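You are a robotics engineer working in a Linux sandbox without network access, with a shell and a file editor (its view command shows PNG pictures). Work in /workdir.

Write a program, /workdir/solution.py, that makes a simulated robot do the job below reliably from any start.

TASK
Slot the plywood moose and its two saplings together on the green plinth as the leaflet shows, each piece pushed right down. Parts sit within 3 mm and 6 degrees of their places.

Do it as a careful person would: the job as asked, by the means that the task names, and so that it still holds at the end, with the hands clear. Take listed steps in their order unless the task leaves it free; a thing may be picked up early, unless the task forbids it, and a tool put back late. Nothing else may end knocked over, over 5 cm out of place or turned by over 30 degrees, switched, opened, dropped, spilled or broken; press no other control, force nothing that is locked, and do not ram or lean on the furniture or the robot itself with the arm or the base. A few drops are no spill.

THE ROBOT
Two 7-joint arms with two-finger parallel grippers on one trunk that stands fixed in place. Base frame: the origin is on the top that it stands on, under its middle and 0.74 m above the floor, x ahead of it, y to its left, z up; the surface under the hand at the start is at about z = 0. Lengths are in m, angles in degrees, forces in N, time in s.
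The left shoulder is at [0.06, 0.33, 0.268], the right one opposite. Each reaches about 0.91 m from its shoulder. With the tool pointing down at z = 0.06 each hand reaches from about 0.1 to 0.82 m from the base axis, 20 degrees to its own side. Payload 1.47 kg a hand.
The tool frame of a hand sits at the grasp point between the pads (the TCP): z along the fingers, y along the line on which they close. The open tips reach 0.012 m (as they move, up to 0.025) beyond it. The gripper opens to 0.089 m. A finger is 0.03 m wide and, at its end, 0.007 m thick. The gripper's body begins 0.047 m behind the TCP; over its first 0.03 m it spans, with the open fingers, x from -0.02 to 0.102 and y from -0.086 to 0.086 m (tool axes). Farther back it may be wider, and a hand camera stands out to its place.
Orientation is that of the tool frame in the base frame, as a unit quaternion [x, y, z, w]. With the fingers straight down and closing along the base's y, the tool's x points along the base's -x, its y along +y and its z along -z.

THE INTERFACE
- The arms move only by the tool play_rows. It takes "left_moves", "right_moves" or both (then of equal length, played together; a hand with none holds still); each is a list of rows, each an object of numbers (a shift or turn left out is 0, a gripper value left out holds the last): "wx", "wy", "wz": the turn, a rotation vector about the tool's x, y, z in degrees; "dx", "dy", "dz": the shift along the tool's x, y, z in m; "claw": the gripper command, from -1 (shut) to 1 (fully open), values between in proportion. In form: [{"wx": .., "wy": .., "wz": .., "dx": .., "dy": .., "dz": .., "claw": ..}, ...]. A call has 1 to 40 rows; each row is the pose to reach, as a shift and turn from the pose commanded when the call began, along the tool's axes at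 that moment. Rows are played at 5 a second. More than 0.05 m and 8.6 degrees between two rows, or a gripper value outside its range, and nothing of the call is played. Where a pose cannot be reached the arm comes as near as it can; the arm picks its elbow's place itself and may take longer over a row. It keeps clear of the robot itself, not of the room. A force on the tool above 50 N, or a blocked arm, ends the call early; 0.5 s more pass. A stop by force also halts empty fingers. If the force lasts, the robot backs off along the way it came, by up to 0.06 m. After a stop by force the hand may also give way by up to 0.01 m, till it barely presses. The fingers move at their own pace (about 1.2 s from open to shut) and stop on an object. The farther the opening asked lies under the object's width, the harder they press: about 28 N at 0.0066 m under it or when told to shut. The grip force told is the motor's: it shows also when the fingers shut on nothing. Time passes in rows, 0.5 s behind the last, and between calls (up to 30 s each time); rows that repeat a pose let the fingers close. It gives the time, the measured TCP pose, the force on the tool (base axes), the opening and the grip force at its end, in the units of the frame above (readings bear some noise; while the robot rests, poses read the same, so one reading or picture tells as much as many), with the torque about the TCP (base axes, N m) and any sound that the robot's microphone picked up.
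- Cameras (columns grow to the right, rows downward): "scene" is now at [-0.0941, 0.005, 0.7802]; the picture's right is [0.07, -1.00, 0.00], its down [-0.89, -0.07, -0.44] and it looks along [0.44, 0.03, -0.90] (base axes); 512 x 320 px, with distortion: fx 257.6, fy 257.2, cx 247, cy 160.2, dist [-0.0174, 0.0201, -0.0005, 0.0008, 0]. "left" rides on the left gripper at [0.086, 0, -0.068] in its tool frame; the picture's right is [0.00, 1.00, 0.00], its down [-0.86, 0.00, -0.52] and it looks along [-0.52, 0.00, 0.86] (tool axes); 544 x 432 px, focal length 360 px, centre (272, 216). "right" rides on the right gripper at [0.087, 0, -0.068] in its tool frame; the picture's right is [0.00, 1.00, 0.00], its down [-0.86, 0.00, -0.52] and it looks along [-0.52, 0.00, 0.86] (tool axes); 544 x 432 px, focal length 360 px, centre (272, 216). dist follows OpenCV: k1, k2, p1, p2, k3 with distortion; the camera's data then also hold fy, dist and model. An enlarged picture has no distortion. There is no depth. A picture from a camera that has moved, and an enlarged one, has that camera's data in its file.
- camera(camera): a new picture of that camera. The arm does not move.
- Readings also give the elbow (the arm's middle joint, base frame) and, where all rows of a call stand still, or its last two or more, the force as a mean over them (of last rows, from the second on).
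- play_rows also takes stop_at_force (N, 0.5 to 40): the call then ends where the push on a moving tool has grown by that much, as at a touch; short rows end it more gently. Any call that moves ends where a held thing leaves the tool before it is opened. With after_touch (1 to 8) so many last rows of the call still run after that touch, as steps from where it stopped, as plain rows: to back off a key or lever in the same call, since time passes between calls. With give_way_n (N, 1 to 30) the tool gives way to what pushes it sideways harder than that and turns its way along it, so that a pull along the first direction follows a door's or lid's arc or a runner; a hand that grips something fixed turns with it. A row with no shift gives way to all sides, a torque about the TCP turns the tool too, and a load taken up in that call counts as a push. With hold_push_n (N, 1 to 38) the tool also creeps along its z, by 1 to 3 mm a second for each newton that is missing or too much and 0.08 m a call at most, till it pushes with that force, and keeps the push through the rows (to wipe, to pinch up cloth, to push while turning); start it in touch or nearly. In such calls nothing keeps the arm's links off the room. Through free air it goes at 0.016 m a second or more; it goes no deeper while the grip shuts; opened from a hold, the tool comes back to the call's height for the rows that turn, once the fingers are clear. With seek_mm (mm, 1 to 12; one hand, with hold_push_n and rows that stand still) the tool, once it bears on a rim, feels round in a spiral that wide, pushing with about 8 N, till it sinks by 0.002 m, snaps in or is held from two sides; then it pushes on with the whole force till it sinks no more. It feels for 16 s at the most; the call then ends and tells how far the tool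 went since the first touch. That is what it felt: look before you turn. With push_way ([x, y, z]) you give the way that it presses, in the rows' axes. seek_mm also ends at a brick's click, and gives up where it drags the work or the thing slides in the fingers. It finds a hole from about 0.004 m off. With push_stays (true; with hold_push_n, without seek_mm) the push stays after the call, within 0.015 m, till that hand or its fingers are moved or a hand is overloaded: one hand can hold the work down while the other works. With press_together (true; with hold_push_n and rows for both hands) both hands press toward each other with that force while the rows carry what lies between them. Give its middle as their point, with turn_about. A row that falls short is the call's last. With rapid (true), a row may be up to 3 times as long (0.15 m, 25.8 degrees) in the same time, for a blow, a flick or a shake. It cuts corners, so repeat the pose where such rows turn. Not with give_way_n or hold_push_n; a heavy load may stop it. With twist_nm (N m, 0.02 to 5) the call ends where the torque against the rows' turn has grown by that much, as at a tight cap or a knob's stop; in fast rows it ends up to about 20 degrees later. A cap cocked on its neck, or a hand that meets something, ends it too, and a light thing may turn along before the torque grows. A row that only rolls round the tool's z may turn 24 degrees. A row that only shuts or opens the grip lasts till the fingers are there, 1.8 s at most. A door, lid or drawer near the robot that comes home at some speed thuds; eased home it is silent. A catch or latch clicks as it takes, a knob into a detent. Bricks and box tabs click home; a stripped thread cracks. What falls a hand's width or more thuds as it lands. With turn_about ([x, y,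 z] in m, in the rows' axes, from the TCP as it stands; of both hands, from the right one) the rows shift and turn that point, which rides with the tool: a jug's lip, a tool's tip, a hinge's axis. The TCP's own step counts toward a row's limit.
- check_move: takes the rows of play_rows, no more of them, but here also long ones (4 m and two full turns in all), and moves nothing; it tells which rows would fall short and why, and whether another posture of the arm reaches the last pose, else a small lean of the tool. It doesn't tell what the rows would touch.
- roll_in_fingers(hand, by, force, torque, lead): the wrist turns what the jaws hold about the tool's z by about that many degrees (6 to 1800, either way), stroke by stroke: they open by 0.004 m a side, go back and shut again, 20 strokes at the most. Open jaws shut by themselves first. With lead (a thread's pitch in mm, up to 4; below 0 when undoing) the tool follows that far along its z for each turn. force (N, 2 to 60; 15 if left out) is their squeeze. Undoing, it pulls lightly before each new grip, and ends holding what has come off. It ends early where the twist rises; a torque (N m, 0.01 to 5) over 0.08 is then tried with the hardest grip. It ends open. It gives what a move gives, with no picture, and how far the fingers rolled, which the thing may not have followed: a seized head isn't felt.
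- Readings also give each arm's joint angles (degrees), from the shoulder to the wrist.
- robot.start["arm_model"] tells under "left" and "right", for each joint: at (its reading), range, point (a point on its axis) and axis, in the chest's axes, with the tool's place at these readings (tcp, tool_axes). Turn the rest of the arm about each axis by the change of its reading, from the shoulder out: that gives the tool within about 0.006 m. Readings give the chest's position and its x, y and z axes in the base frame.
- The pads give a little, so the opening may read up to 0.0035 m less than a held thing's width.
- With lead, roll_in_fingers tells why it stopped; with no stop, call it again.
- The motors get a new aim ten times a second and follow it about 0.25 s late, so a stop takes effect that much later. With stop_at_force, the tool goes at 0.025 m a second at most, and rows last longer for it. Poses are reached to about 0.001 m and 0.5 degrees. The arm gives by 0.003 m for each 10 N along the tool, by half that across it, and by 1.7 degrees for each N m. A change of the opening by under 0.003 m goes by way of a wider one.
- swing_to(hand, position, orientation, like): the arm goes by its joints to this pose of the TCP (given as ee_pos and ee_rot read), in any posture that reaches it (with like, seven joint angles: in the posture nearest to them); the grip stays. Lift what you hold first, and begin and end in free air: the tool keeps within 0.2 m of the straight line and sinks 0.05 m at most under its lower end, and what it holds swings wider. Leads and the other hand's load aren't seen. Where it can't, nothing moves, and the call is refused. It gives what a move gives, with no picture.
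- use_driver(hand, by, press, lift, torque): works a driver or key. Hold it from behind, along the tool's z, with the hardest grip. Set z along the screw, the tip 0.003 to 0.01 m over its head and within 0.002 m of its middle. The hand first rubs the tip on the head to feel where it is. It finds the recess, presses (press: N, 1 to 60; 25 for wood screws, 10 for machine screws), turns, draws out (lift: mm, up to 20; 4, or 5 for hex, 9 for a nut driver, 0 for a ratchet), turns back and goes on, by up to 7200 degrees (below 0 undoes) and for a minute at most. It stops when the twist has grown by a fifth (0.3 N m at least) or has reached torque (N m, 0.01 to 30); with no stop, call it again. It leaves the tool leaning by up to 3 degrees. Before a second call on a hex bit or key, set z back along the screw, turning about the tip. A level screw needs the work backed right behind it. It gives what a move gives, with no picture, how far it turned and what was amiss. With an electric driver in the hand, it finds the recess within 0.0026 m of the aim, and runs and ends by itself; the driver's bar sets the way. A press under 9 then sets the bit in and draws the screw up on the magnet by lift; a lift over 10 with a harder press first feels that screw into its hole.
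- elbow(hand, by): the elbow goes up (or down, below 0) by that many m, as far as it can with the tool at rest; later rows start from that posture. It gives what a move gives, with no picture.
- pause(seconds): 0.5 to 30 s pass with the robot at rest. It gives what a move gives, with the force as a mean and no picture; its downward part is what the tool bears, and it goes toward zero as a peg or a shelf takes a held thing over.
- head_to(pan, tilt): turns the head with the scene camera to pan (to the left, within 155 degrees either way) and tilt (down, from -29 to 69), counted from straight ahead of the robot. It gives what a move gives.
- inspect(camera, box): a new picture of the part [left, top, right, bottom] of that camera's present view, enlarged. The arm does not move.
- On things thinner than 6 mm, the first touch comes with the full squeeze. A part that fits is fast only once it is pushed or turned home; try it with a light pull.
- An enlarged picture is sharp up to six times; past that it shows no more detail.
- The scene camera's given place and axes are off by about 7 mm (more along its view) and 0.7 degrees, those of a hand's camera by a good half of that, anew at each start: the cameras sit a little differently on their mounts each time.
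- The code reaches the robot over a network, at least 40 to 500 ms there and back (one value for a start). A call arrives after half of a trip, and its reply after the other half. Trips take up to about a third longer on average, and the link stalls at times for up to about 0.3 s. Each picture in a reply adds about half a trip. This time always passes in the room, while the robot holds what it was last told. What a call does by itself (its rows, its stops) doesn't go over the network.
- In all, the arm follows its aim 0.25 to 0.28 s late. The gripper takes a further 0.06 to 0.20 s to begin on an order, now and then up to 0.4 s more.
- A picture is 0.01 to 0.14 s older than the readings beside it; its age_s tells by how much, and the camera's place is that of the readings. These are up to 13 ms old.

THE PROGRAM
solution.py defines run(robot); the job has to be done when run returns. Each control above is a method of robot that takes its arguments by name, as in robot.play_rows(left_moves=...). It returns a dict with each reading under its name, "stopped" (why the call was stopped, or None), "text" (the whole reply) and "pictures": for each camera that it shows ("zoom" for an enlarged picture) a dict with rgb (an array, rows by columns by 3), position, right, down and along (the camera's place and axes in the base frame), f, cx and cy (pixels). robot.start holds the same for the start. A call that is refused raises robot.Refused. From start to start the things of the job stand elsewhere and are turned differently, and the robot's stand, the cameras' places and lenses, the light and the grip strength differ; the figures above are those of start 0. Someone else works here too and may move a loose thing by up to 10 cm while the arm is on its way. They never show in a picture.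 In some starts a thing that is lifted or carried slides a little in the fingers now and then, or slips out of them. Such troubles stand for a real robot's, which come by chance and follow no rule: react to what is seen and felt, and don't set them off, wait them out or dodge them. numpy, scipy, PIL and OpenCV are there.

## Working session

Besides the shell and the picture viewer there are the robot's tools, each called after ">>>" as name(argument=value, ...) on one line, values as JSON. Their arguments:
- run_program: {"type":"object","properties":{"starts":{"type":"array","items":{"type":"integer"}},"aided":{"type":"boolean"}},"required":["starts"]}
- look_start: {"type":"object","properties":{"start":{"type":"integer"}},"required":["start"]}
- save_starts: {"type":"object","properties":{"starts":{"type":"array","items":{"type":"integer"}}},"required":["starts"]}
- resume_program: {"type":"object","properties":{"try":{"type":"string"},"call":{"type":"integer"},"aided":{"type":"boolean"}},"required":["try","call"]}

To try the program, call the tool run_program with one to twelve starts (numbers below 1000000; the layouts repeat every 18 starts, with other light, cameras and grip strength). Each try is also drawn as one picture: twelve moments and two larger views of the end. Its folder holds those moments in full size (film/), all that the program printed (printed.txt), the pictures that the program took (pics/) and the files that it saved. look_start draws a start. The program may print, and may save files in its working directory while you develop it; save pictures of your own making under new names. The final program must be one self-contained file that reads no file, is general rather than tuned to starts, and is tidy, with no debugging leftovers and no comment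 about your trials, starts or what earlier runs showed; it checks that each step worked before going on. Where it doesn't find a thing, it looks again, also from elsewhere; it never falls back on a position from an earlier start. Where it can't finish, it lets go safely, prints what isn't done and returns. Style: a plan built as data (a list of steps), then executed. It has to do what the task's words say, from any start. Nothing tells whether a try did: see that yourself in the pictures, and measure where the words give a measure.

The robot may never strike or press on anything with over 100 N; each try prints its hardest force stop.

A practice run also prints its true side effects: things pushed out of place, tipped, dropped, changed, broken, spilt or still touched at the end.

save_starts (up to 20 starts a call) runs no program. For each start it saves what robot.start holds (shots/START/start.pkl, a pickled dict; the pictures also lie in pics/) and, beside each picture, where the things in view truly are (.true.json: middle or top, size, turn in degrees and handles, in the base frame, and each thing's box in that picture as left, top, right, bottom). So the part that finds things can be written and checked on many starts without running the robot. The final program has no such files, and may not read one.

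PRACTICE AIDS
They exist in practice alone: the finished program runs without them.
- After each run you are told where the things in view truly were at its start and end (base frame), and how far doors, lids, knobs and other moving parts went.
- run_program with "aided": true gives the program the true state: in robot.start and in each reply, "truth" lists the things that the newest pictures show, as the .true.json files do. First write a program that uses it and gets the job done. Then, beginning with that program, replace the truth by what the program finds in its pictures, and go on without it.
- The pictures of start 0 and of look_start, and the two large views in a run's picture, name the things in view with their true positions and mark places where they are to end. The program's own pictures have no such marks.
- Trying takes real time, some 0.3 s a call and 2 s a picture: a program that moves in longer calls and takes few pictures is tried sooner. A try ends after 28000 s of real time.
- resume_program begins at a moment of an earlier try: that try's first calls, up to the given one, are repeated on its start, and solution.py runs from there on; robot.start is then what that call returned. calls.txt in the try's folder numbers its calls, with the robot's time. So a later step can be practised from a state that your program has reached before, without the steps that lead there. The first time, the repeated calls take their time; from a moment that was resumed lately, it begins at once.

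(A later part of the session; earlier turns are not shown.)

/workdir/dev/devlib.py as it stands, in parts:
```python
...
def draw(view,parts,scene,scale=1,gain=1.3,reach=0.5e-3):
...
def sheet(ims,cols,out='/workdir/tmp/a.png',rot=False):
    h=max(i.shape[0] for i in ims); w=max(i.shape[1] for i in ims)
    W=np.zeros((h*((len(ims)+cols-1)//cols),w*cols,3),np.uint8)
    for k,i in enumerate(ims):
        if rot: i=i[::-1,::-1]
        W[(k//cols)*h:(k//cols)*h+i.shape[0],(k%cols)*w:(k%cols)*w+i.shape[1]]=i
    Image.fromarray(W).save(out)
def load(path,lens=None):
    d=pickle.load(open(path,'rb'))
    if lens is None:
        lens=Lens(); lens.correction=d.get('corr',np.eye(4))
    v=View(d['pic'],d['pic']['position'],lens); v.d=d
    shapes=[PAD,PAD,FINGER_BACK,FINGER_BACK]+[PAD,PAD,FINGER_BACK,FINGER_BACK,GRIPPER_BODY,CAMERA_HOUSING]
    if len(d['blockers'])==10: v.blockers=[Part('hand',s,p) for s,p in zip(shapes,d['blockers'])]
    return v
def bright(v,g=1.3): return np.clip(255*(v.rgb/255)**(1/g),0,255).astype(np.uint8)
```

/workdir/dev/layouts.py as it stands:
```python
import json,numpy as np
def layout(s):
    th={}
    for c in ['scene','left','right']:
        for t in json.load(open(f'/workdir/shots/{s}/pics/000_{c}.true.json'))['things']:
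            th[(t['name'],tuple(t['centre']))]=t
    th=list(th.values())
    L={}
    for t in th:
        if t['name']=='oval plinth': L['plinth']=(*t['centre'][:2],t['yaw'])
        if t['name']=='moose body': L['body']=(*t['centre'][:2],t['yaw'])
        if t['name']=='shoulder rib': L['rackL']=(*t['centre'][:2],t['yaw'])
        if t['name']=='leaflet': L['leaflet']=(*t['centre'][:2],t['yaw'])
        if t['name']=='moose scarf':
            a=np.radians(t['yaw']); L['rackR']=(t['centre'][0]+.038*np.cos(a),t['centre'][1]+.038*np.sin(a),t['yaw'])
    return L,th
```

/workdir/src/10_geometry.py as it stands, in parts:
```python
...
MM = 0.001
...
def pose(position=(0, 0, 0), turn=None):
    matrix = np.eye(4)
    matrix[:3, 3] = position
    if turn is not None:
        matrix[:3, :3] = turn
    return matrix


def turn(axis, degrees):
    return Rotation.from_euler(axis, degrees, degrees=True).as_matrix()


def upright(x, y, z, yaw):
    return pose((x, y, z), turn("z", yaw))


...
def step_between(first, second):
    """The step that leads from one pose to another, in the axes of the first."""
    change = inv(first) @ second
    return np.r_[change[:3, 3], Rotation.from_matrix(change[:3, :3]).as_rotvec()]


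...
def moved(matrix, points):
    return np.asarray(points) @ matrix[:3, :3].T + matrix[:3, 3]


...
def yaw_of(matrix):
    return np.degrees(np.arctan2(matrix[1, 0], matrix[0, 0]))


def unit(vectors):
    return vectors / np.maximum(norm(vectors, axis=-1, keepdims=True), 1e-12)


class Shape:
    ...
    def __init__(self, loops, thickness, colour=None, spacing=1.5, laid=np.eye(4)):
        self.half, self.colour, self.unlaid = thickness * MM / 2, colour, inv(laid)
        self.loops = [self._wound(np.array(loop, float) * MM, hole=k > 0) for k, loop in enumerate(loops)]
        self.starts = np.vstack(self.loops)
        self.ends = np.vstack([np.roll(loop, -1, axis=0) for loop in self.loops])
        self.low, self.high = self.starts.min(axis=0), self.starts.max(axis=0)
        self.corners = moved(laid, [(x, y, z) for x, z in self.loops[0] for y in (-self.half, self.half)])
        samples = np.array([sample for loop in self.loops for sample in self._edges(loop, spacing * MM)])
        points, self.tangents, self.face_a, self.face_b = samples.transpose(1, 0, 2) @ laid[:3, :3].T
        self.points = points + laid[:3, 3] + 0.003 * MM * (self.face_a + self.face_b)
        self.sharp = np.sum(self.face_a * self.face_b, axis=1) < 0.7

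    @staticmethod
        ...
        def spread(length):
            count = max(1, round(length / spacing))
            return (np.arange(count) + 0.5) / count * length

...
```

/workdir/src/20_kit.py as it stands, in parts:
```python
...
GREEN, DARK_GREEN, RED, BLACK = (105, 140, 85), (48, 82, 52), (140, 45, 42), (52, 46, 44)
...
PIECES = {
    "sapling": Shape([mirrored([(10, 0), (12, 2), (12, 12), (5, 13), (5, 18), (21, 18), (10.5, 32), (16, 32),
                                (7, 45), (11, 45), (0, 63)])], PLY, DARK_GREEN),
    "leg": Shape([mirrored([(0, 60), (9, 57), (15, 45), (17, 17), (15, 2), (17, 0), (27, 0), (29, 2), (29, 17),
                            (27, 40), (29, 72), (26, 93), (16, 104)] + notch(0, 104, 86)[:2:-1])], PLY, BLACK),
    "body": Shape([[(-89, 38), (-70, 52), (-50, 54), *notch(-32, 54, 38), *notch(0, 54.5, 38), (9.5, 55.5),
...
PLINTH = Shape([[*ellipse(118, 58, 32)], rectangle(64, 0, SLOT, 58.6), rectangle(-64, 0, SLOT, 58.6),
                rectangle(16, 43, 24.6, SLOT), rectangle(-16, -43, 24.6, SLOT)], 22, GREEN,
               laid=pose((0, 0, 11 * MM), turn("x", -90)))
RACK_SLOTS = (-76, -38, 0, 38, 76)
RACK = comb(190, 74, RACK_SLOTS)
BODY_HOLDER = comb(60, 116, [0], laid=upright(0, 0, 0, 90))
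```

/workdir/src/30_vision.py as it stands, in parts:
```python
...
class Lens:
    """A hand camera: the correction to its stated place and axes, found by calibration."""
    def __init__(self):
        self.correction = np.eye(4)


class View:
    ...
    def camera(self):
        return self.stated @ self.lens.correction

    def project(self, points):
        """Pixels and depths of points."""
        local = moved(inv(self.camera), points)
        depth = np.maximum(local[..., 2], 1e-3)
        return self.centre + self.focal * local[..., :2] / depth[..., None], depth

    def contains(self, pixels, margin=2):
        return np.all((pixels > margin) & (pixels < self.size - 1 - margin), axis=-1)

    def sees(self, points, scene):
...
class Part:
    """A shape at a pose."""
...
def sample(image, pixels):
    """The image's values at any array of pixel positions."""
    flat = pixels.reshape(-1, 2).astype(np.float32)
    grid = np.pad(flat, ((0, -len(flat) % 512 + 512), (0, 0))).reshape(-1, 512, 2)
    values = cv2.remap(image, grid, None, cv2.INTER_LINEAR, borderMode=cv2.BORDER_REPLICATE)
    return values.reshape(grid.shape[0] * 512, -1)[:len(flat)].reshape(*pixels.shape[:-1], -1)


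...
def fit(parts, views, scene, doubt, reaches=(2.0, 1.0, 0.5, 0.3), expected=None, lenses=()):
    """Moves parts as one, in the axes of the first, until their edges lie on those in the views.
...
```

>>> run_program(starts=[1,2,4,6,7,9,11,16], aided=true)

```text
start 1: the program ran to its end; ended at 5 s after 4 calls; force stops 0; side effects: none; picture: runs/010_start1/film.png
truly, at the start (base frame, m): oval plinth middle [0.267, 0.065, 0.011], turned 88.0 degrees; leg piece middle [0.197, 0.415, 0.064], turned -71.0 degrees; leg piece middle [0.234, 0.307, 0.064], turned -71.0 degrees; belly rib middle [0.208, 0.383, 0.046], turned -71.0 degrees; belly rib middle [0.244, 0.275, 0.046], turned -71.0 degrees; shoulder rib middle [0.22, 0.347, 0.055], turned -71.0 degrees; moose scarf middle [0.381, -0.147, 0.043], turned -83.0 degrees; antler piece middle [0.394, -0.26, 0.056], turned -83.0 degrees; moose muzzle middle [0.39, -0.222, 0.038], turned -83.0 degrees; fir sapling middle [0.377, -0.109, 0.044], turned -83.0 degrees; fir sapling middle [0.386, -0.185, 0.044], turned -83.0 degrees; moose body middle [0.402, 0.169, 0.055], turned -108.0 degrees; slotted holder middle [0.386, -0.185, 0.013], turned -83.0 degrees; leaflet middle [0.61, 0.031, 0.133], turned -88.0 degrees; narrow slotted holder middle [0.41, 0.194, 0.013], turned -108.0 degrees; slotted holder middle [0.22, 0.347, 0.013], turned -71.0 degrees
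truly, at the end (base frame, m): oval plinth middle [0.267, 0.065, 0.011], turned 88.0 degrees; leg piece middle [0.197, 0.415, 0.064], turned -71.0 degrees; leg piece middle [0.234, 0.307, 0.064], turned -71.0 degrees; belly rib middle [0.208, 0.383, 0.046], turned -71.0 degrees; belly rib middle [0.244, 0.275, 0.046], turned -71.0 degrees; shoulder rib middle [0.22, 0.347, 0.055], turned -71.0 degrees; moose scarf middle [0.381, -0.147, 0.043], turned -83.0 degrees; antler piece middle [0.394, -0.26, 0.056], turned -83.0 degrees; moose muzzle middle [0.39, -0.222, 0.038], turned -83.0 degrees; fir sapling middle [0.377, -0.109, 0.044], turned -83.0 degrees; fir sapling middle [0.386, -0.185, 0.044], turned -83.0 degrees; moose body middle [0.402, 0.169, 0.055], turned -108.0 degrees
right (0, 0.2) [  34.3    1.7  -18.8   69.2   12.7  138.2 -157.5] 1.4225342273712158
left (0, 0.2) [  37.5    2.3  -22.4   68.6   12.8  138.9 -157.7] 1.5780997276306152

start 2: the program ran to its end; ended at 14 s after 6 calls; force stops 0; side effects: none; picture: runs/010_start2/film.png
truly, at the start (base frame, m): oval plinth middle [0.178, 0.182, 0.011], turned -171.0 degrees; leg piece middle [0.277, 0.54, 0.064], turned -109.0 degrees; leg piece middle [0.241, 0.432, 0.064], turned -109.0 degrees; belly rib middle [0.267, 0.508, 0.046], turned -109.0 degrees; belly rib middle [0.23, 0.4, 0.046], turned -109.0 degrees; shoulder rib middle [0.254, 0.472, 0.055], turned -109.0 degrees; moose scarf middle [0.34, -0.08, 0.043], turned -108.0 degrees; antler piece middle [0.304, -0.188, 0.056], turned -108.0 degrees; moose muzzle middle [0.316, -0.152, 0.038], turned -108.0 degrees; fir sapling middle [0.351, -0.043, 0.044], turned -108.0 degrees; fir sapling middle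 [0.328, -0.116, 0.044], turned -108.0 degrees; moose body middle [0.388, 0.214, 0.055], turned -68.0 degrees; leaflet middle [0.584, 0.193, 0.133], turned -94.0 degrees; slotted holder middle [0.328, -0.116, 0.013], turned -108.0 degrees; narrow slotted holder middle [0.378, 0.238, 0.013], turned -68.0 degrees; slotted holder middle [0.254, 0.472, 0.013], turned -109.0 degrees
truly, at the end (base frame, m): oval plinth middle [0.178, 0.182, 0.011], turned -171.0 degrees; leg piece middle [0.277, 0.54, 0.064], turned -109.0 degrees; leg piece middle [0.241, 0.432, 0.064], turned -109.0 degrees; belly rib middle [0.267, 0.508, 0.046], turned -109.0 degrees; belly rib middle [0.23, 0.4, 0.046], turned -109.0 degrees; shoulder rib middle [0.254, 0.472, 0.055], turned -109.0 degrees; moose scarf middle [0.34, -0.08, 0.043], turned -108.0 degrees; antler piece middle [0.304, -0.188, 0.056], turned -108.0 degrees; moose muzzle middle [0.316, -0.152, 0.038], turned -108.0 degrees; fir sapling middle [0.351, -0.043, 0.044], turned -108.0 degrees; fir sapling middle [0.328, -0.116, 0.044], turned -108.0 degrees; moose body middle [0.388, 0.214, 0.055], turned -68.0 degrees
right (0, 0.2) [  19.1    2.    -3.1   68.6   12.4  138.6 -156.5] 1.6336591243743896
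left (0, 0.2) [  -2.9    2.    19.5   69.    12.3  138.3 -156. ] 9.390577554702759

start 4: the program ran to its end; ended at 9 s after 4 calls; force stops 0; side effects: none; picture: runs/010_start4/film.png
truly, at the start (base frame, m): oval plinth middle [0.147, -0.115, 0.011], turned 85.0 degrees; leg piece middle [0.289, 0.189, 0.064], turned -79.0 degrees; leg piece middle [0.31, 0.077, 0.064], turned -79.0 degrees; belly rib middle [0.295, 0.156, 0.046], turned -79.0 degrees; belly rib middle [0.317, 0.044, 0.046], turned -79.0 degrees; shoulder rib middle [0.302, 0.119, 0.055], turned -79.0 degrees; moose scarf middle [0.336, -0.352, 0.043], turned -102.0 degrees; antler piece middle [0.313, -0.464, 0.056], turned -102.0 degrees; moose muzzle middle [0.321, -0.427, 0.038], turned -102.0 degrees; fir sapling middle [0.344, -0.315, 0.044], turned -102.0 degrees; fir sapling middle [0.329, -0.39, 0.044], turned -102.0 degrees; moose body middle [0.342, -0.134, 0.055], turned -106.0 degrees; leaflet middle [0.541, -0.193, 0.133], turned -85.0 degrees; slotted holder middle [0.329, -0.39, 0.013], turned -102.0 degrees; narrow slotted holder middle [0.349, -0.109, 0.013], turned -106.0 degrees; road deck middle [0.29, -0.615, 0.007], turned 2.0 degrees
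truly, at the end (base frame, m): oval plinth middle [0.147, -0.115, 0.011], turned 85.0 degrees; leg piece middle [0.289, 0.189, 0.064], turned -79.0 degrees; leg piece middle [0.31, 0.077, 0.064], turned -79.0 degrees; belly rib middle [0.295, 0.156, 0.046], turned -79.0 degrees; belly rib middle [0.317, 0.044, 0.046], turned -79.0 degrees; shoulder rib middle [0.302, 0.119, 0.055], turned -79.0 degrees; moose scarf middle [0.336, -0.352, 0.043], turned -102.0 degrees; antler piece middle [0.313, -0.464, 0.056], turned -102.0 degrees; moose muzzle middle [0.321, -0.427, 0.038], turned -102.0 degrees; fir sapling middle [0.344, -0.315, 0.044], turned -102.0 degrees; fir sapling middle [0.329, -0.39, 0.044], turned -102.0 degrees; moose body middle [0.342, -0.134, 0.055], turned -106.0 degrees
right (0, 0.2) [  -7.     2.1   24.2   69.    11.9  138.3 -155.9] 4.550256013870239
left (0, 0.2) [  13.4    2.1    2.7   68.7   12.5  138.6 -156.6] 2.1587753295898438

start 6: the program ran to its end; ended at 4 s after 4 calls; force stops 0; side effects: none; picture: runs/010_start6/film.png
truly, at the start (base frame, m): oval plinth middle [0.204, 0.091, 0.011], turned -167.0 degrees; leg piece middle [0.276, 0.387, 0.064], turned -127.0 degrees; leg piece middle [0.208, 0.296, 0.064], turned -127.0 degrees; belly rib middle [0.256, 0.36, 0.046], turned -127.0 degrees; belly rib middle [0.187, 0.269, 0.046], turned -127.0 degrees; shoulder rib middle [0.233, 0.33, 0.055], turned -127.0 degrees; moose scarf middle [0.27, -0.142, 0.043], turned -129.0 degrees; antler piece middle [0.199, -0.231, 0.056], turned -129.0 degrees; moose muzzle middle [0.223, -0.201, 0.038], turned -129.0 degrees; fir sapling middle [0.294, -0.112, 0.044], turned -129.0 degrees; fir sapling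 middle [0.247, -0.172, 0.044], turned -129.0 degrees; moose body middle [0.422, 0.066, 0.055], turned -105.0 degrees; leaflet middle [0.589, 0.148, 0.133], turned -91.0 degrees; narrow slotted holder middle [0.429, 0.091, 0.013], turned -105.0 degrees; slotted holder middle [0.233, 0.33, 0.013], turned -127.0 degrees; slotted holder middle [0.247, -0.172, 0.013], turned -129.0 degrees
truly, at the end (base frame, m): oval plinth middle [0.204, 0.091, 0.011], turned -167.0 degrees; leg piece middle [0.276, 0.387, 0.064], turned -127.0 degrees; leg piece middle [0.208, 0.296, 0.064], turned -127.0 degrees; belly rib middle [0.256, 0.36, 0.046], turned -127.0 degrees; belly rib middle [0.187, 0.269, 0.046], turned -127.0 degrees; shoulder rib middle [0.233, 0.33, 0.055], turned -127.0 degrees; moose scarf middle [0.27, -0.142, 0.043], turned -129.0 degrees; antler piece middle [0.199, -0.231, 0.056], turned -129.0 degrees; moose muzzle middle [0.223, -0.201, 0.038], turned -129.0 degrees; fir sapling middle [0.294, -0.112, 0.044], turned -129.0 degrees; fir sapling middle [0.247, -0.172, 0.044], turned -129.0 degrees; moose body middle [0.422, 0.066, 0.055], turned -105.0 degrees
right (0, 0.2) [  27.7    1.9  -12.    68.9   12.4  138.4 -157.2] 1.575096607208252
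left (0, 0.2) [  41.3    2.1  -26.1   68.8   12.7  138.6 -157.6] 1.7837786674499512

start 7: the program ran to its end; ended at 8 s after 4 calls; force stops 0; side effects: none; picture: runs/010_start7/film.png
truly, at the start (base frame, m): oval plinth middle [0.245, 0.27, 0.011], turned -70.0 degrees; leg piece middle [0.244, 0.597, 0.064], turned -128.0 degrees; leg piece middle [0.174, 0.508, 0.064], turned -128.0 degrees; belly rib middle [0.223, 0.571, 0.046], turned -128.0 degrees; belly rib middle [0.153, 0.481, 0.046], turned -128.0 degrees; shoulder rib middle [0.2, 0.541, 0.055], turned -128.0 degrees; moose scarf middle [0.367, 0.046, 0.043], turned -70.0 degrees; antler piece middle [0.406, -0.061, 0.056], turned -70.0 degrees; moose muzzle middle [0.393, -0.026, 0.038], turned -70.0 degrees; fir sapling middle [0.354, 0.082, 0.044], turned -70.0 degrees; fir sapling middle [0.38, 0.01, 0.044], turned -70.0 degrees; moose body middle [0.393, 0.262, 0.055], turned -102.0 degrees; slotted holder middle [0.38, 0.01, 0.013], turned -70.0 degrees; slotted holder middle [0.2, 0.541, 0.013], turned -128.0 degrees; leaflet middle [0.586, 0.307, 0.133], turned -91.0 degrees; road deck middle [0.34, -0.215, 0.007], turned 2.0 degrees
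truly, at the end (base frame, m): oval plinth middle [0.245, 0.27, 0.011], turned -70.0 degrees; leg piece middle [0.244, 0.597, 0.064], turned -128.0 degrees; leg piece middle [0.174, 0.508, 0.064], turned -128.0 degrees; belly rib middle [0.223, 0.571, 0.046], turned -128.0 degrees; belly rib middle [0.153, 0.481, 0.046], turned -128.0 degrees; shoulder rib middle [0.2, 0.541, 0.055], turned -128.0 degrees; moose scarf middle [0.367, 0.046, 0.043], turned -70.0 degrees; antler piece middle [0.406, -0.061, 0.056], turned -70.0 degrees; moose muzzle middle [0.393, -0.026, 0.038], turned -70.0 degrees; fir sapling middle [0.354, 0.082, 0.044], turned -70.0 degrees; fir sapling middle [0.38, 0.01, 0.044], turned -70.0 degrees; moose body middle [0.393, 0.262, 0.055], turned -102.0 degrees
right (0, 0.2) [  10.3    1.9    5.9   68.9   12.3  138.3 -156.5] 1.7760086059570312
left (0, 0.2) [  10.9    2.1    5.4   68.6   12.4  138.8 -156.5] 4.300074100494385

start 9: the program ran to its end; ended at 9 s after 4 calls; force stops 0; side effects: none; picture: runs/010_start9/film.png
truly, at the start (base frame, m): oval plinth middle [0.266, -0.129, 0.011], turned -91.0 degrees; leg piece middle [0.289, 0.176, 0.064], turned -69.0 degrees; leg piece middle [0.33, 0.07, 0.064], turned -69.0 degrees; belly rib middle [0.301, 0.145, 0.046], turned -69.0 degrees; belly rib middle [0.342, 0.038, 0.046], turned -69.0 degrees; shoulder rib middle [0.315, 0.109, 0.055], turned -69.0 degrees; moose scarf middle [0.373, -0.331, 0.043], turned -103.0 degrees; antler piece middle [0.347, -0.442, 0.056], turned -103.0 degrees; moose muzzle middle [0.355, -0.405, 0.038], turned -103.0 degrees; fir sapling middle [0.382, -0.294, 0.044], turned -103.0 degrees; fir sapling middle [0.364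, -0.368, 0.044], turned -103.0 degrees; moose body middle [0.446, -0.036, 0.055], turned -97.0 degrees; narrow slotted holder middle [0.449, -0.009, 0.013], turned -97.0 degrees; leaflet middle [0.607, -0.18, 0.133], turned -91.0 degrees; slotted holder middle [0.315, 0.109, 0.013], turned -69.0 degrees; slotted holder middle [0.364, -0.368, 0.013], turned -103.0 degrees
truly, at the end (base frame, m): oval plinth middle [0.266, -0.129, 0.011], turned -91.0 degrees; leg piece middle [0.289, 0.176, 0.064], turned -69.0 degrees; leg piece middle [0.33, 0.07, 0.064], turned -69.0 degrees; belly rib middle [0.301, 0.145, 0.046], turned -69.0 degrees; belly rib middle [0.342, 0.038, 0.046], turned -69.0 degrees; shoulder rib middle [0.315, 0.109, 0.055], turned -69.0 degrees; moose scarf middle [0.373, -0.331, 0.043], turned -103.0 degrees; antler piece middle [0.347, -0.442, 0.056], turned -103.0 degrees; moose muzzle middle [0.355, -0.405, 0.038], turned -103.0 degrees; fir sapling middle [0.382, -0.294, 0.044], turned -103.0 degrees; fir sapling middle [0.364, -0.368, 0.044], turned -103.0 degrees; moose body middle [0.446, -0.036, 0.055], turned -97.0 degrees
right (0, 0.2) [  -2.2    2.3   19.    68.7   12.3  138.6 -155.9] 4.653146505355835
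left (0, 0.2) [   8.5    1.8    7.6   69.    12.5  138.3 -156.6] 2.4000918865203857

start 11: the program ran to its end; ended at 15 s after 6 calls; force stops 0; side effects: none; picture: runs/010_start11/film.png
truly, at the start (base frame, m): oval plinth middle [0.253, 0.181, 0.011], turned -92.0 degrees; leg piece middle [0.247, 0.554, 0.064], turned -76.0 degrees; leg piece middle [0.274, 0.443, 0.064], turned -76.0 degrees; belly rib middle [0.255, 0.521, 0.046], turned -76.0 degrees; belly rib middle [0.282, 0.41, 0.046], turned -76.0 degrees; shoulder rib middle [0.264, 0.484, 0.055], turned -76.0 degrees; moose scarf middle [0.179, -0.044, 0.043], turned -87.0 degrees; antler piece middle [0.186, -0.157, 0.056], turned -87.0 degrees; moose muzzle middle [0.184, -0.119, 0.038], turned -87.0 degrees; fir sapling middle [0.177, -0.006, 0.044], turned -87.0 degrees; fir sapling middle [0.182, -0.082, 0.044], turned -87.0 degrees; moose body middle [0.395, 0.103, 0.055], turned -100.0 degrees; narrow slotted holder middle [0.4, 0.129, 0.013], turned -100.0 degrees; slotted holder middle [0.182, -0.082, 0.013], turned -87.0 degrees; leaflet middle [0.589, 0.304, 0.133], turned -84.0 degrees; slotted holder middle [0.264, 0.484, 0.013], turned -76.0 degrees
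truly, at the end (base frame, m): oval plinth middle [0.253, 0.181, 0.011], turned -92.0 degrees; leg piece middle [0.247, 0.554, 0.064], turned -76.0 degrees; leg piece middle [0.274, 0.443, 0.064], turned -76.0 degrees; belly rib middle [0.255, 0.521, 0.046], turned -76.0 degrees; belly rib middle [0.282, 0.41, 0.046], turned -76.0 degrees; shoulder rib middle [0.264, 0.484, 0.055], turned -76.0 degrees; moose scarf middle [0.179, -0.044, 0.043], turned -87.0 degrees; antler piece middle [0.186, -0.157, 0.056], turned -87.0 degrees; moose muzzle middle [0.184, -0.119, 0.038], turned -87.0 degrees; fir sapling middle [0.177, -0.006, 0.044], turned -87.0 degrees; fir sapling middle [0.182, -0.082, 0.044], turned -87.0 degrees; moose body middle [0.395, 0.103, 0.055], turned -100.0 degrees
right (0, 0.2) [  25.     1.6   -9.4   69.1   12.7  138.3 -157. ] 1.5825769901275635
left (0, 0.2) [  -2.9    2.2   19.8   68.8   11.9  138.5 -156.2] 7.590840578079224

start 16: the program ran to its end; ended at 6 s after 4 calls; force stops 0; side effects: none; picture: runs/010_start16/film.png
truly, at the start (base frame, m): oval plinth middle [0.231, -0.025, 0.011], turned -29.0 degrees; leg piece middle [0.349, 0.268, 0.064], turned -115.0 degrees; leg piece middle [0.3, 0.165, 0.064], turned -115.0 degrees; belly rib middle [0.334, 0.237, 0.046], turned -115.0 degrees; belly rib middle [0.286, 0.134, 0.046], turned -115.0 degrees; shoulder rib middle [0.318, 0.203, 0.055], turned -115.0 degrees; moose scarf middle [0.375, -0.3, 0.043], turned -121.0 degrees; antler piece middle [0.316, -0.398, 0.056], turned -121.0 degrees; moose muzzle middle [0.336, -0.366, 0.038], turned -121.0 degrees; fir sapling middle [0.394, -0.268, 0.044], turned -121.0 degrees; fir sapling middle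 [0.355, -0.333, 0.044], turned -121.0 degrees; moose body middle [0.421, -0.061, 0.055], turned -92.0 degrees; slotted holder middle [0.355, -0.333, 0.013], turned -121.0 degrees; leaflet middle [0.572, -0.021, 0.133], turned -91.0 degrees; narrow slotted holder middle [0.421, -0.035, 0.013], turned -92.0 degrees; slotted holder middle [0.318, 0.203, 0.013], turned -115.0 degrees
truly, at the end (base frame, m): oval plinth middle [0.231, -0.025, 0.011], turned -29.0 degrees; leg piece middle [0.349, 0.268, 0.064], turned -115.0 degrees; leg piece middle [0.3, 0.165, 0.064], turned -115.0 degrees; belly rib middle [0.334, 0.237, 0.046], turned -115.0 degrees; belly rib middle [0.286, 0.134, 0.046], turned -115.0 degrees; shoulder rib middle [0.318, 0.203, 0.055], turned -115.0 degrees; moose scarf middle [0.375, -0.3, 0.043], turned -121.0 degrees; antler piece middle [0.316, -0.398, 0.056], turned -121.0 degrees; moose muzzle middle [0.336, -0.366, 0.038], turned -121.0 degrees; fir sapling middle [0.394, -0.268, 0.044], turned -121.0 degrees; fir sapling middle [0.355, -0.333, 0.044], turned -121.0 degrees; moose body middle [0.421, -0.061, 0.055], turned -92.0 degrees
right (0, 0.2) [  39.2    2.   -24.1   68.9   12.9  138.5 -157.5] 1.7036941051483154
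left (0, 0.2) [  25.8    2.1  -10.1   68.7   12.6  138.6 -157.1] 1.2169420719146729
```

```bash
cd /workdir; cat > tmp/t.py <<'E'
import sys; sys.path.insert(0,'dev')
from devlib import *
sheet([bright(load(f'runs/010_start{s}/s{c}.pkl'),1.0) for s in (1,4,7,9,11,16) for c in 'rl'],4)
E
python3 tmp/t.py
```

```text
(no output)
```

View /workdir/tmp/a.png

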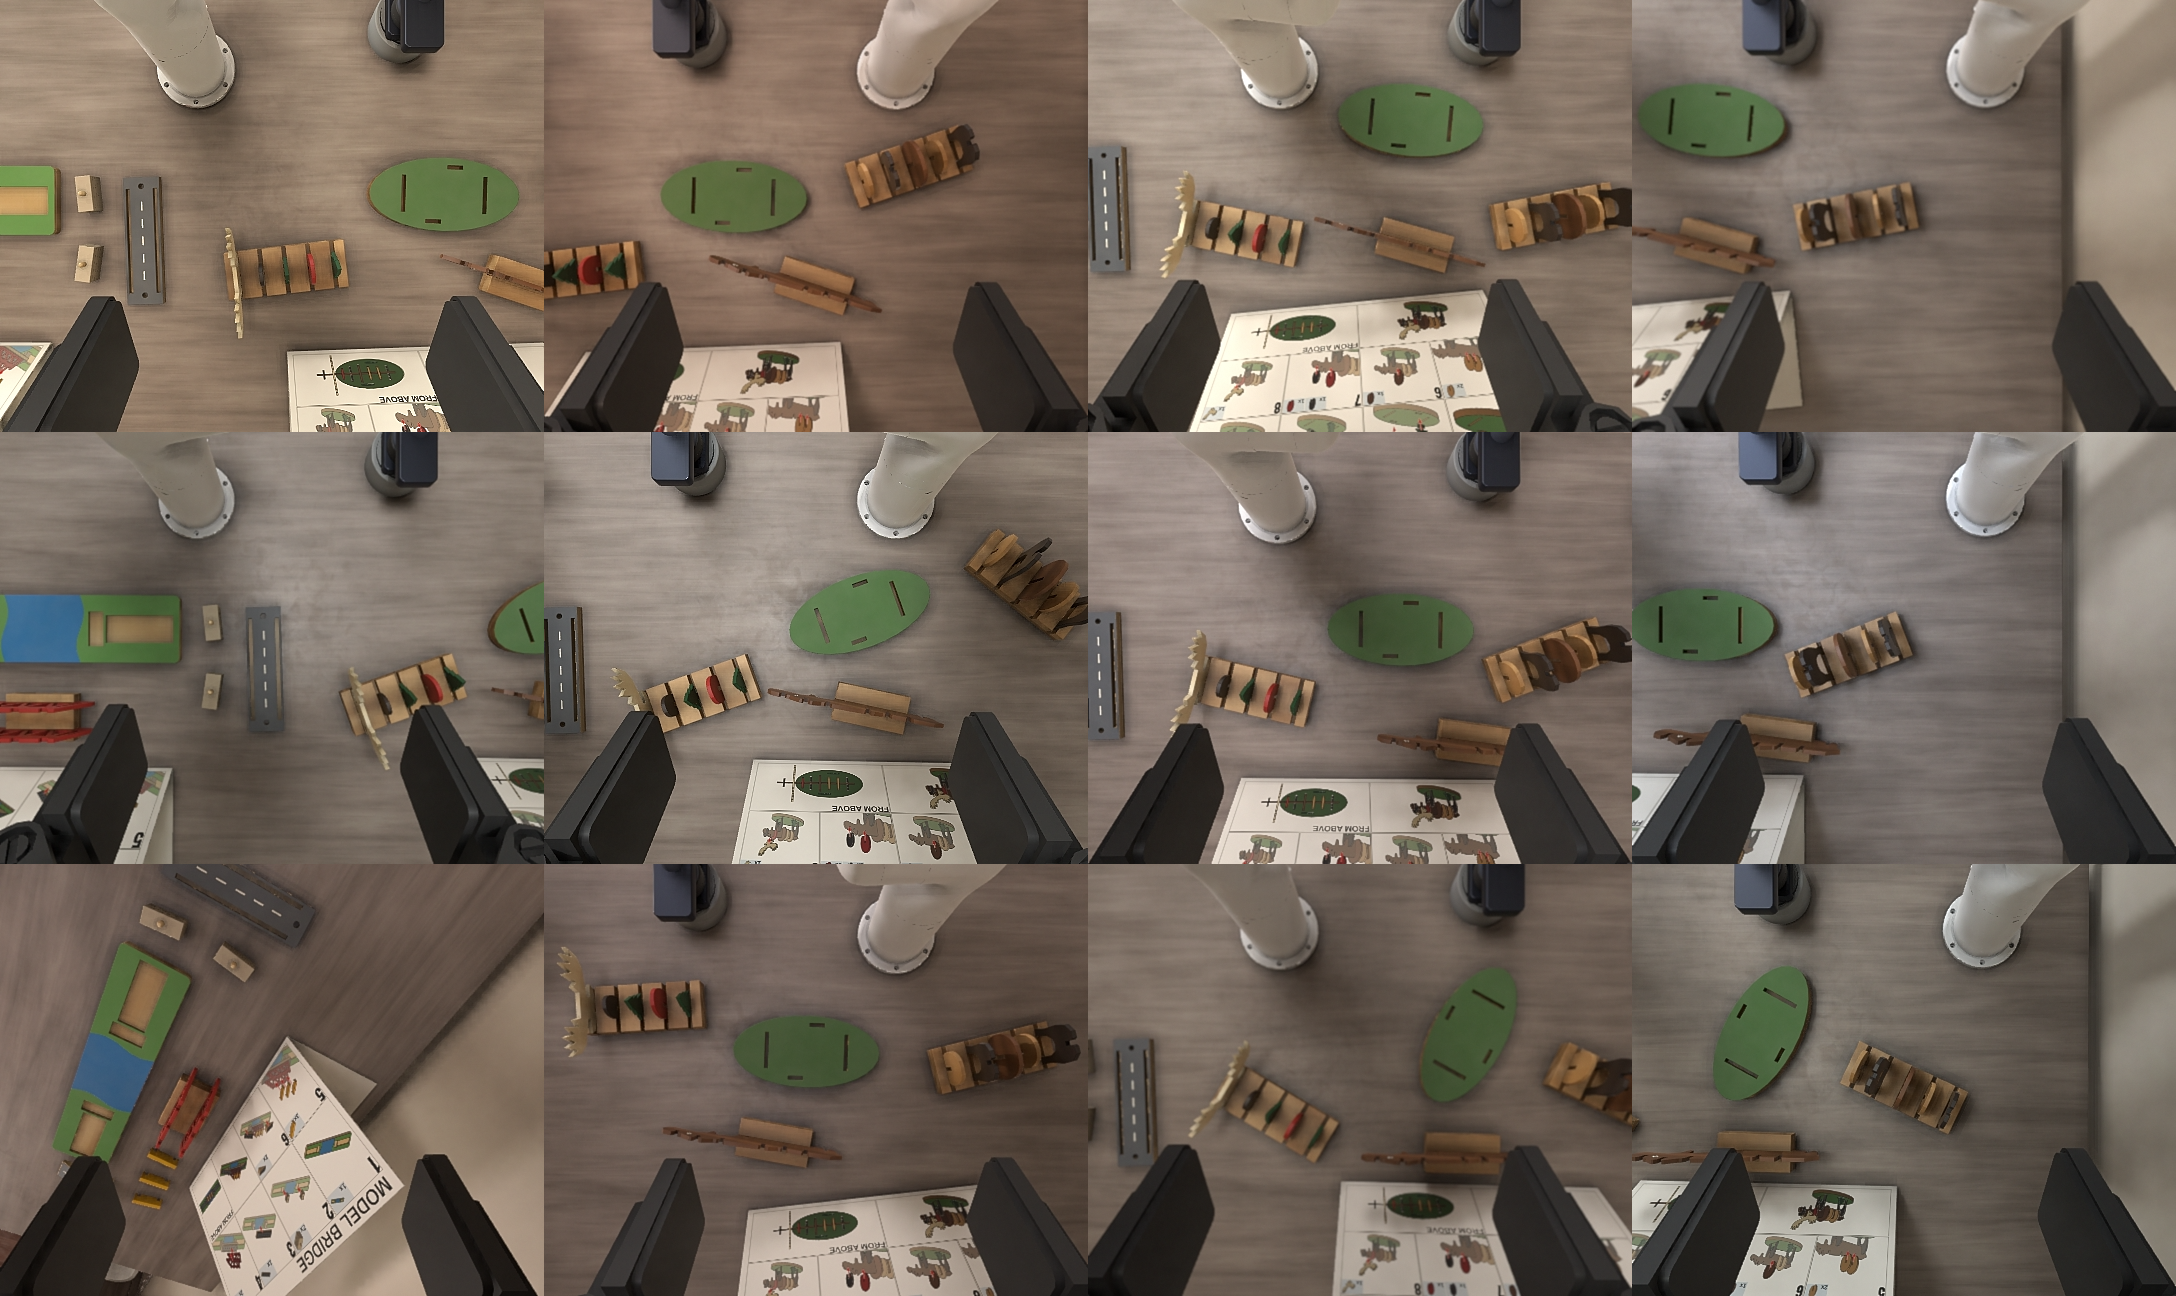

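```bash
cd /workdir; python3 - <<'E'
p='src/10_geometry.py'; s=open(p).read()
s=s.replace('''        self.sharp = np.sum(self.face_a * self.face_b, axis=1) < 0.7
''','''        bend = np.sum(self.face_a * self.face_b, axis=1)
        self.sharp, square = bend < 0.7, np.abs(bend) < 0.01
        rim, faces = self.points[square][::2], np.array([self.face_a[square][::2], self.face_b[square][::2]])
        self.skin, self.skin_normals = np.vstack(rim - 2.5 * MM * faces[::-1]), np.vstack(faces)
''')
open(p,'w').write(s)
E
cat > src/35_search.py <<'E'
# ---------------------------------------------------------------- finding shapes in pictures

CELL = 2 * MM
TABLE = np.array([(0.0, -0.7), (0.6, 0.8)])


def tint(colours):
    """Colours as logarithms: red over green, blue over green, and brightness."""
    red, green, blue = np.moveaxis(np.log(np.asarray(colours, float) + 8), -1, 0)
    return np.stack([red - green, blue - green, (red + green + blue) / 3], axis=-1)


def skin_tints(view, part, scene):
    """The tints that the view shows where the part's surface should be."""
    shape = part.shape
    facing = np.sum(unit(moved(inv(part.pose), view.camera[:3, 3]) - shape.skin) * shape.skin_normals, axis=1)
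    points = moved(part.pose, shape.skin[facing > 0.35])
    points = points[view.sees(points, [part] + [other for other in scene if other is not part])]
    return tint(sample(view.tones, view.project(points)[0])) - view.lens.cast if len(points) else np.zeros((0, 3))


def edge_field(view, height, area):
    """The edges seen in a level plane, on a grid: their strength times their doubled direction."""
    x, y = np.meshgrid(*(np.arange(low, high, CELL / 2) for low, high in area.T))
    pixels, depth = view.project(np.dstack([x, y, np.full_like(x, height)]))
    blurred = cv2.GaussianBlur(view.rgb, (0, 0), max(0.5, 0.4 * CELL * view.focal / np.median(depth)))
    levels = np.log(cv2.remap(blurred, pixels.astype(np.float32), None, cv2.INTER_LINEAR) + 25)
    slopes = cv2.Sobel(levels, cv2.CV_32F, 1, 0) + 1j * cv2.Sobel(levels, cv2.CV_32F, 0, 1)
    field = np.sum(slopes ** 2, axis=-1)
    field *= view.contains(pixels, 4) / (np.abs(field) + 0.4 ** 2)
    field = cv2.GaussianBlur(np.dstack([field.real, field.imag]).astype(np.float32), (0, 0), 1.5)
    return field[::2, ::2]


def search(view, shape, posture=np.eye(4), area=TABLE, count=4):
    """Likely poses of a shape that rests on the table in a posture, by the edges of its top face."""
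    points, tangents = moved(posture, shape.points), shape.tangents @ posture[:3, :3].T
    height = points[:, 2].max()
    top = (points[:, 2] > height - 0.1 * MM) & (np.abs(tangents[:, 2]) < 0.1)
    points, tangents = points[top, 0] + 1j * points[top, 1], tangents[top, 0] + 1j * tangents[top, 1]
    radius = int(np.abs(points).max() / CELL) + 2
    area = area + np.array([[-1], [1]]) * radius * CELL
    field = edge_field(view, height, area)
    yaws = np.arange(0, 360, 360 / np.ceil(np.pi * radius / 4) / 2)
    scores = []
    for spin in np.exp(1j * np.radians(yaws)):
        cells, normals = points * spin / CELL + radius * (1 + 1j), -(tangents * spin) ** 2
        stamp = np.zeros((2 * radius + 1, 2 * radius + 1, 2), np.float32)
        np.add.at(stamp, (np.rint(cells.imag).astype(int), np.rint(cells.real).astype(int)),
                  np.c_[normals.real, normals.imag] / len(points))
        scores.append(cv2.matchTemplate(field, stamp, cv2.TM_CCORR))
    scores, poses = np.array(scores), []
    for _ in range(count):
        k, row, column = np.unravel_index(scores.argmax(), scores.shape)
        poses.append(upright(*(area[0] + CELL * (radius + np.array([column, row]))), 0, yaws[k]) @ posture)
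        search.log.append(scores[k, row, column])
        scores[:, max(row - 8, 0):row + 9, max(column - 8, 0):column + 9] = -1
    return poses
search.log=[]
E
sed -i 's/        self.correction = np.eye(4)$/        self.correction, self.cast = np.eye(4), np.zeros(3)/' src/30_vision.py
cat > tmp/t.py <<'E'
import sys,time; sys.path.insert(0,'dev')
from devlib import *
from layouts import layout
for s in (1,2,4,6,7,9,11,16):
  L,th=layout(s)
  b=L['body']; a=np.radians(b[2]); L['holder']=(b[0]-.026*np.cos(a),b[1]-.026*np.sin(a),b[2])
  for c in 'rl':
    v=load(f'runs/010_start{s}/s{c}.pkl'); out=[]; t=time.time()
    for n,sh,keys in (('P',PLINTH,['plinth']),('R',RACK,['rackL','rackR']),('H',BODY_HOLDER,['holder'])):
        search.log.clear(); ps=search(v,sh)
        o=n+':'
        for p,sc in zip(ps,search.log):
            hit=[k for k in keys if norm(p[:2,3]-L[k][:2])<0.018 and abs((yaw_of(p)-L[k][2]+90)%180-90)<6]
            o+=f' {sc:.2f}'+('*' if hit else ' ')
        out.append(o)
    print(s,c,' | '.join(out),f'{time.time()-t:.1f}s')
E
python3 tmp/t.py
```

```text
1 r P: 0.48* 0.20  0.19  0.18  | R: 0.49* 0.36  0.33  0.26  | H: 0.32  0.31  0.31  0.30  8.6s
1 l P: 0.49* 0.23  0.21  0.19  | R: 0.43  0.43* 0.41* 0.34  | H: 0.47* 0.38  0.34* 0.33  9.4s
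2 r P: 0.25  0.24  0.22  0.20  | R: 0.23  0.23  0.22  0.22  | H: 0.35  0.31  0.30  0.29  9.1s
2 l P: 0.53* 0.19  0.18  0.18  | R: 0.47* 0.39  0.37* 0.33  | H: 0.48* 0.34  0.34* 0.34  8.6s
4 r P: 0.54* 0.24  0.23  0.23  | R: 0.53* 0.41  0.37* 0.35  | H: 0.42* 0.32  0.32  0.32  9.4s
4 l P: 0.59* 0.23* 0.23  0.22  | R: 0.43* 0.31  0.28  0.25  | H: 0.43* 0.36  0.35  0.32  9.6s
6 r P: 0.57* 0.21* 0.19  0.18  | R: 0.51* 0.38  0.35  0.29  | H: 0.32  0.31  0.30  0.30  9.2s
6 l P: 0.52* 0.22  0.19  0.18  | R: 0.45* 0.39* 0.37  0.31  | H: 0.48* 0.38  0.34* 0.33  8.4s
7 r P: 0.25* 0.20  0.19  0.18  | R: 0.51* 0.36  0.35  0.29  | H: 0.41  0.37  0.34  0.34  8.3s
7 l P: 0.49* 0.22  0.21  0.20  | R: 0.48* 0.39  0.33  0.30  | H: 0.47* 0.34  0.34  0.34  7.5s
9 r P: 0.48* 0.21  0.21  0.19  | R: 0.50* 0.40* 0.38  0.34  | H: 0.38* 0.33  0.32  0.32  7.4s
9 l P: 0.53* 0.23  0.23  0.22  | R: 0.39* 0.30  0.27  0.27  | H: 0.33* 0.33  0.32  0.31  6.9s
11 r P: 0.24  0.24  0.21  0.20  | R: 0.22  0.22  0.22  0.22  | H: 0.35  0.30  0.30  0.29  8.4s
11 l P: 0.47* 0.21  0.19  0.19  | R: 0.54* 0.43  0.37  0.32* | H: 0.51* 0.37  0.36* 0.34  9.5s
16 r P: 0.45* 0.22  0.22  0.20  | R: 0.51* 0.39  0.36  0.29  | H: 0.35* 0.33  0.32  0.32  9.6s
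16 l P: 0.56* 0.24  0.24* 0.22* | R: 0.43* 0.32  0.28  0.27  | H: 0.35* 0.34  0.33  0.32  8.7s
```

```bash
cd /workdir; cat >> dev/devlib.py <<'E'
def mmdeg(s): return np.r_[s[:3]*1000,np.degrees(s[3:])].round(2)
ORDER={'rackL':['leg','belly rib','shoulder rib','leg','belly rib'],'rackR':['sapling','scarf','sapling','muzzle','antlers']}
def truth_groups(s):
    from layouts import layout
    L,th=layout(s%18); G={}
    G['plinth']=[Part('plinth',PLINTH,upright(*L['plinth'][:2],0,L['plinth'][2]))]
    for r in ORDER:
        T=upright(*L[r][:2],0,L[r][2]); G[r]=[Part('rack',RACK,T)]
        for u,n in zip(RACK_SLOTS,ORDER[r]):
            G[r].append(Part(n,PIECES[n],T@pose((u*MM-(n=='leg')*.0005,0,.012),turn('y',5*(n=='leg'))@turn('z',90))))
    T=upright(*L['body'][:2],0,L['body'][2])
    G['holder']=[Part('holder',BODY_HOLDER,T@pose((-.0262,0,0))),Part('body',PIECES['body'],T@pose((-.0465,0,.012)))]
    return G
E
cat > tmp/t.py <<'E'
import sys,time; sys.path.insert(0,'dev')
from devlib import *
from collections import defaultdict
st=defaultdict(list); raw=defaultdict(list)
for s in (1,2,4,6,7,9,11,16):
  for c in 'rl':
    G=truth_groups(s); v=load(f'runs/010_start{s}/s{c}.pkl'); sc=sum(G.values(),[]); cast=None
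    for k,g in G.items():
        if v.sees(moved(g[0].pose,g[0].shape.points),[]).mean()<0.6: continue
        a=fit(g,[v],sc,spread((10,10,5),(.5,.5,2)),(10,6,4,2,1))
        for p in g:
            t=skin_tints(v,p,sc)
            if len(t)>10:
                m=np.median(t,0); raw[p.name].append(m)
                if p.name=='plinth': cast=m-tint(GREEN)
                if cast is not None: st[p.name].append(m-cast)
    if cast is not None:
        m=np.median(tint(v.tones[100:250:5,::5]).reshape(-1,3),0); st['table'].append(m-cast); raw['table'].append(m)
for k in st:
    a=np.array(st[k]); r=np.array(raw[k]); m=a.mean(0); g=m[2]-(m[0]+m[1])/3
    print(f'{k:13s}',len(a),a.mean(0),a.std(0),'raw',r.mean(0),r.std(0),(np.exp([g+m[0],g,g+m[1]])-8).round())
E
python3 tmp/t.py
```

```text
plinth        13 [-0.27  -0.465  4.752] [0. 0. 0.] raw [-0.169 -0.396  4.473] [0.037 0.037 0.103] [105. 140.  85.]
rack          21 [ 0.149 -0.391  4.824] [0.03  0.045 0.239] raw [ 0.25  -0.321  4.554] [0.049 0.057 0.227] [149. 127.  83.]
sapling       20 [-0.161 -0.423  4.357] [0.133 0.046 0.263] raw [-0.06  -0.369  4.066] [0.135 0.047 0.251] [73. 87. 54.]
scarf         10 [ 0.68  -0.279  4.513] [0.129 0.054 0.243] raw [ 0.797 -0.217  4.25 ] [0.123 0.068 0.224] [149.  72.  52.]
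muzzle        10 [ 0.125 -0.323  4.202] [0.04  0.084 0.353] raw [ 0.232 -0.26   3.94 ] [0.055 0.093 0.315] [73. 63. 44.]
antlers       9 [ 0.045 -0.302  5.048] [0.02  0.04  0.166] raw [ 0.145 -0.238  4.791] [0.031 0.03  0.126] [169. 162. 117.]
holder        12 [ 0.158 -0.385  4.814] [0.012 0.02  0.074] raw [ 0.256 -0.315  4.541] [0.038 0.043 0.138] [148. 125.  82.]
body          12 [ 0.227 -0.346  4.567] [0.058 0.052 0.09 ] raw [ 0.325 -0.275  4.294] [0.08  0.064 0.131] [118.  92.  63.]
table         13 [ 0.02  -0.183  4.959] [0.011 0.013 0.101] raw [ 0.121 -0.115  4.681] [0.043 0.036 0.117] [146. 142. 117.]
leg           21 [ 0.096 -0.257  4.164] [0.051 0.069 0.312] raw [ 0.192 -0.179  3.886] [0.059 0.074 0.276] [67. 60. 44.]
belly rib     21 [ 0.199 -0.498  4.827] [0.036 0.05  0.307] raw [ 0.295 -0.419  4.549] [0.049 0.063 0.274] [160. 130.  76.]
shoulder rib  11 [ 0.27  -0.43   4.408] [0.037 0.062 0.276] raw [ 0.366 -0.353  4.123] [0.053 0.073 0.256] [105.  79.  48.]
```

```bash
cd /workdir; cat > tmp/t.py <<'E'
import sys,time; sys.path.insert(0,'dev')
from devlib import *
from collections import defaultdict
cal=pickle.load(open('tmp/cal14.pkl','rb')); lens={c:Lens() for c in 'lr'}
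for c in 'lr': lens[c].correction=cal[c]
G=truth_groups(14); sc=sum(G.values(),[])
V={'rackL':[load(f'runs/009_start14/l{n}.pkl',lens['l']) for n in ['top','side','end-1','end1','mid-1','mid1']],
'rackR':[load(f'runs/009_start14/r{n}.pkl',lens['r']) for n in ['top','side','end-1','end1','mid-1','mid1']],
'holder':[load(f'runs/009_start14/holder_{n}.pkl',lens[c]) for n,c in [('top','r'),('side','r'),('end','l')]],
'plinth':[load(f'runs/009_start14/c{c}{i}.pkl',lens[c]) for c in 'lr' for i in (0,1)]}
for k,g in G.items():
    print(k,fit(g,V[k],sc,spread((2,2,.3),(.05,.05,1)),(2,1,.5,.3)))
    for p in g:
        o=p.pose.copy(); a=fit([p],V[k],sc,spread((1,.5,.5),(2,.3,.5)),(1,.5,.3)) if p is not g[0] else 0
        print('  ',p.name,round(a,2),mmdeg(step_between(o,p.pose)),[np.median(t,0).round(2).tolist() for t in [skin_tints(v,p,sc) for v in V[k][:4]] if len(t)>10])
sheet([draw(v,G[k],sc) for k,vs in V.items() for v in (vs[1:4] if k!='holder' else vs)][:9],3,rot=True)
E
python3 tmp/t.py
```

```text
plinth 0.8536764705882353
   plinth 0 [-0. -0.  0. -0. -0.  0.] [[-0.16, -0.43, 4.55], [-0.17, -0.43, 4.71], [-0.23, -0.41, 4.65], [-0.22, -0.42, 4.49]]
rackL 0.6628136882129277
   rack 0 [ 0. -0.  0.  0.  0. -0.] [[0.3, -0.3, 4.66], [0.33, -0.37, 4.31], [0.32, -0.35, 4.3], [0.33, -0.42, 4.57]]
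   leg 0.8 [ 0.01  0.22  0.27  0.02 -0.01 -0.12] [[0.21, -0.13, 3.87], [0.25, -0.18, 3.47], [0.25, -0.19, 3.56]]
   belly rib 0.79 [-0.3   0.4  -0.28  0.42 -0.    0.22] [[0.36, -0.45, 4.62], [0.36, -0.48, 4.62], [0.3, -0.35, 3.63]]
   shoulder rib 0.7 [ 0.05 -0.18  0.19 -0.29  0.12  0.19] [[0.43, -0.35, 4.35], [0.44, -0.35, 4.07], [0.47, -0.38, 3.76], [0.44, -0.36, 3.76]]
   leg 0.62 [-0.09  0.31  0.08  0.05  0.12 -0.17] [[0.17, -0.1, 4.22], [0.24, -0.17, 3.6], [0.34, -0.28, 3.38], [0.26, -0.17, 3.69]]
   belly rib 0.69 [ 0.1  -0.11 -0.21 -0.11 -0.13  0.09] [[0.31, -0.43, 4.94], [0.33, -0.44, 4.74], [0.36, -0.48, 4.66]]
rackR 0.6804449648711943
   rack 0 [ 0.  0.  0. -0. -0. -0.] [[0.2, -0.25, 4.85], [0.25, -0.37, 4.58], [0.24, -0.34, 4.75], [0.24, -0.36, 4.9]]
   sapling 0.61 [ 0.12  0.18 -0.08  0.24 -0.19  0.03] [[-0.33, -0.38, 4.0], [-0.39, -0.35, 4.12], [-0.23, -0.41, 3.65]]
   scarf 0.67 [-0.02  0.24  0.2   0.31  0.09 -0.2 ] [[0.95, -0.11, 4.28], [1.01, -0.11, 4.21], [0.94, -0.21, 3.9], [1.0, -0.16, 4.12]]
   sapling 0.64 [ 0.05 -0.18  0.1  -0.    0.03 -0.4 ] [[-0.35, -0.37, 4.0], [-0.36, -0.31, 4.24], [-0.1, -0.4, 3.57], [-0.25, -0.39, 3.88]]
   muzzle 0.63 [-0.1   0.32 -0.11  0.26 -0.06 -0.37] [[0.1, -0.08, 4.2], [0.12, -0.11, 3.9], [0.19, -0.24, 3.45], [0.19, -0.19, 3.68]]
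   antlers 0.75 [-0.15  0.02  0.06 -0.    0.08  0.1 ] [[0.1, -0.23, 5.13], [0.11, -0.23, 4.98], [0.2, -0.32, 4.6], [0.11, -0.22, 5.1]]
holder 0.6473812423873325
   holder 0 [ 0.  0.  0.  0. -0.  0.] [[0.26, -0.32, 4.36], [0.25, -0.37, 4.66], [0.31, -0.36, 4.85]]
   body 0.65 [ 0.09  0.03 -0.14 -0.1  -0.07  0.05] [[0.35, -0.29, 4.19], [0.37, -0.34, 4.19], [0.38, -0.26, 4.7]]
```

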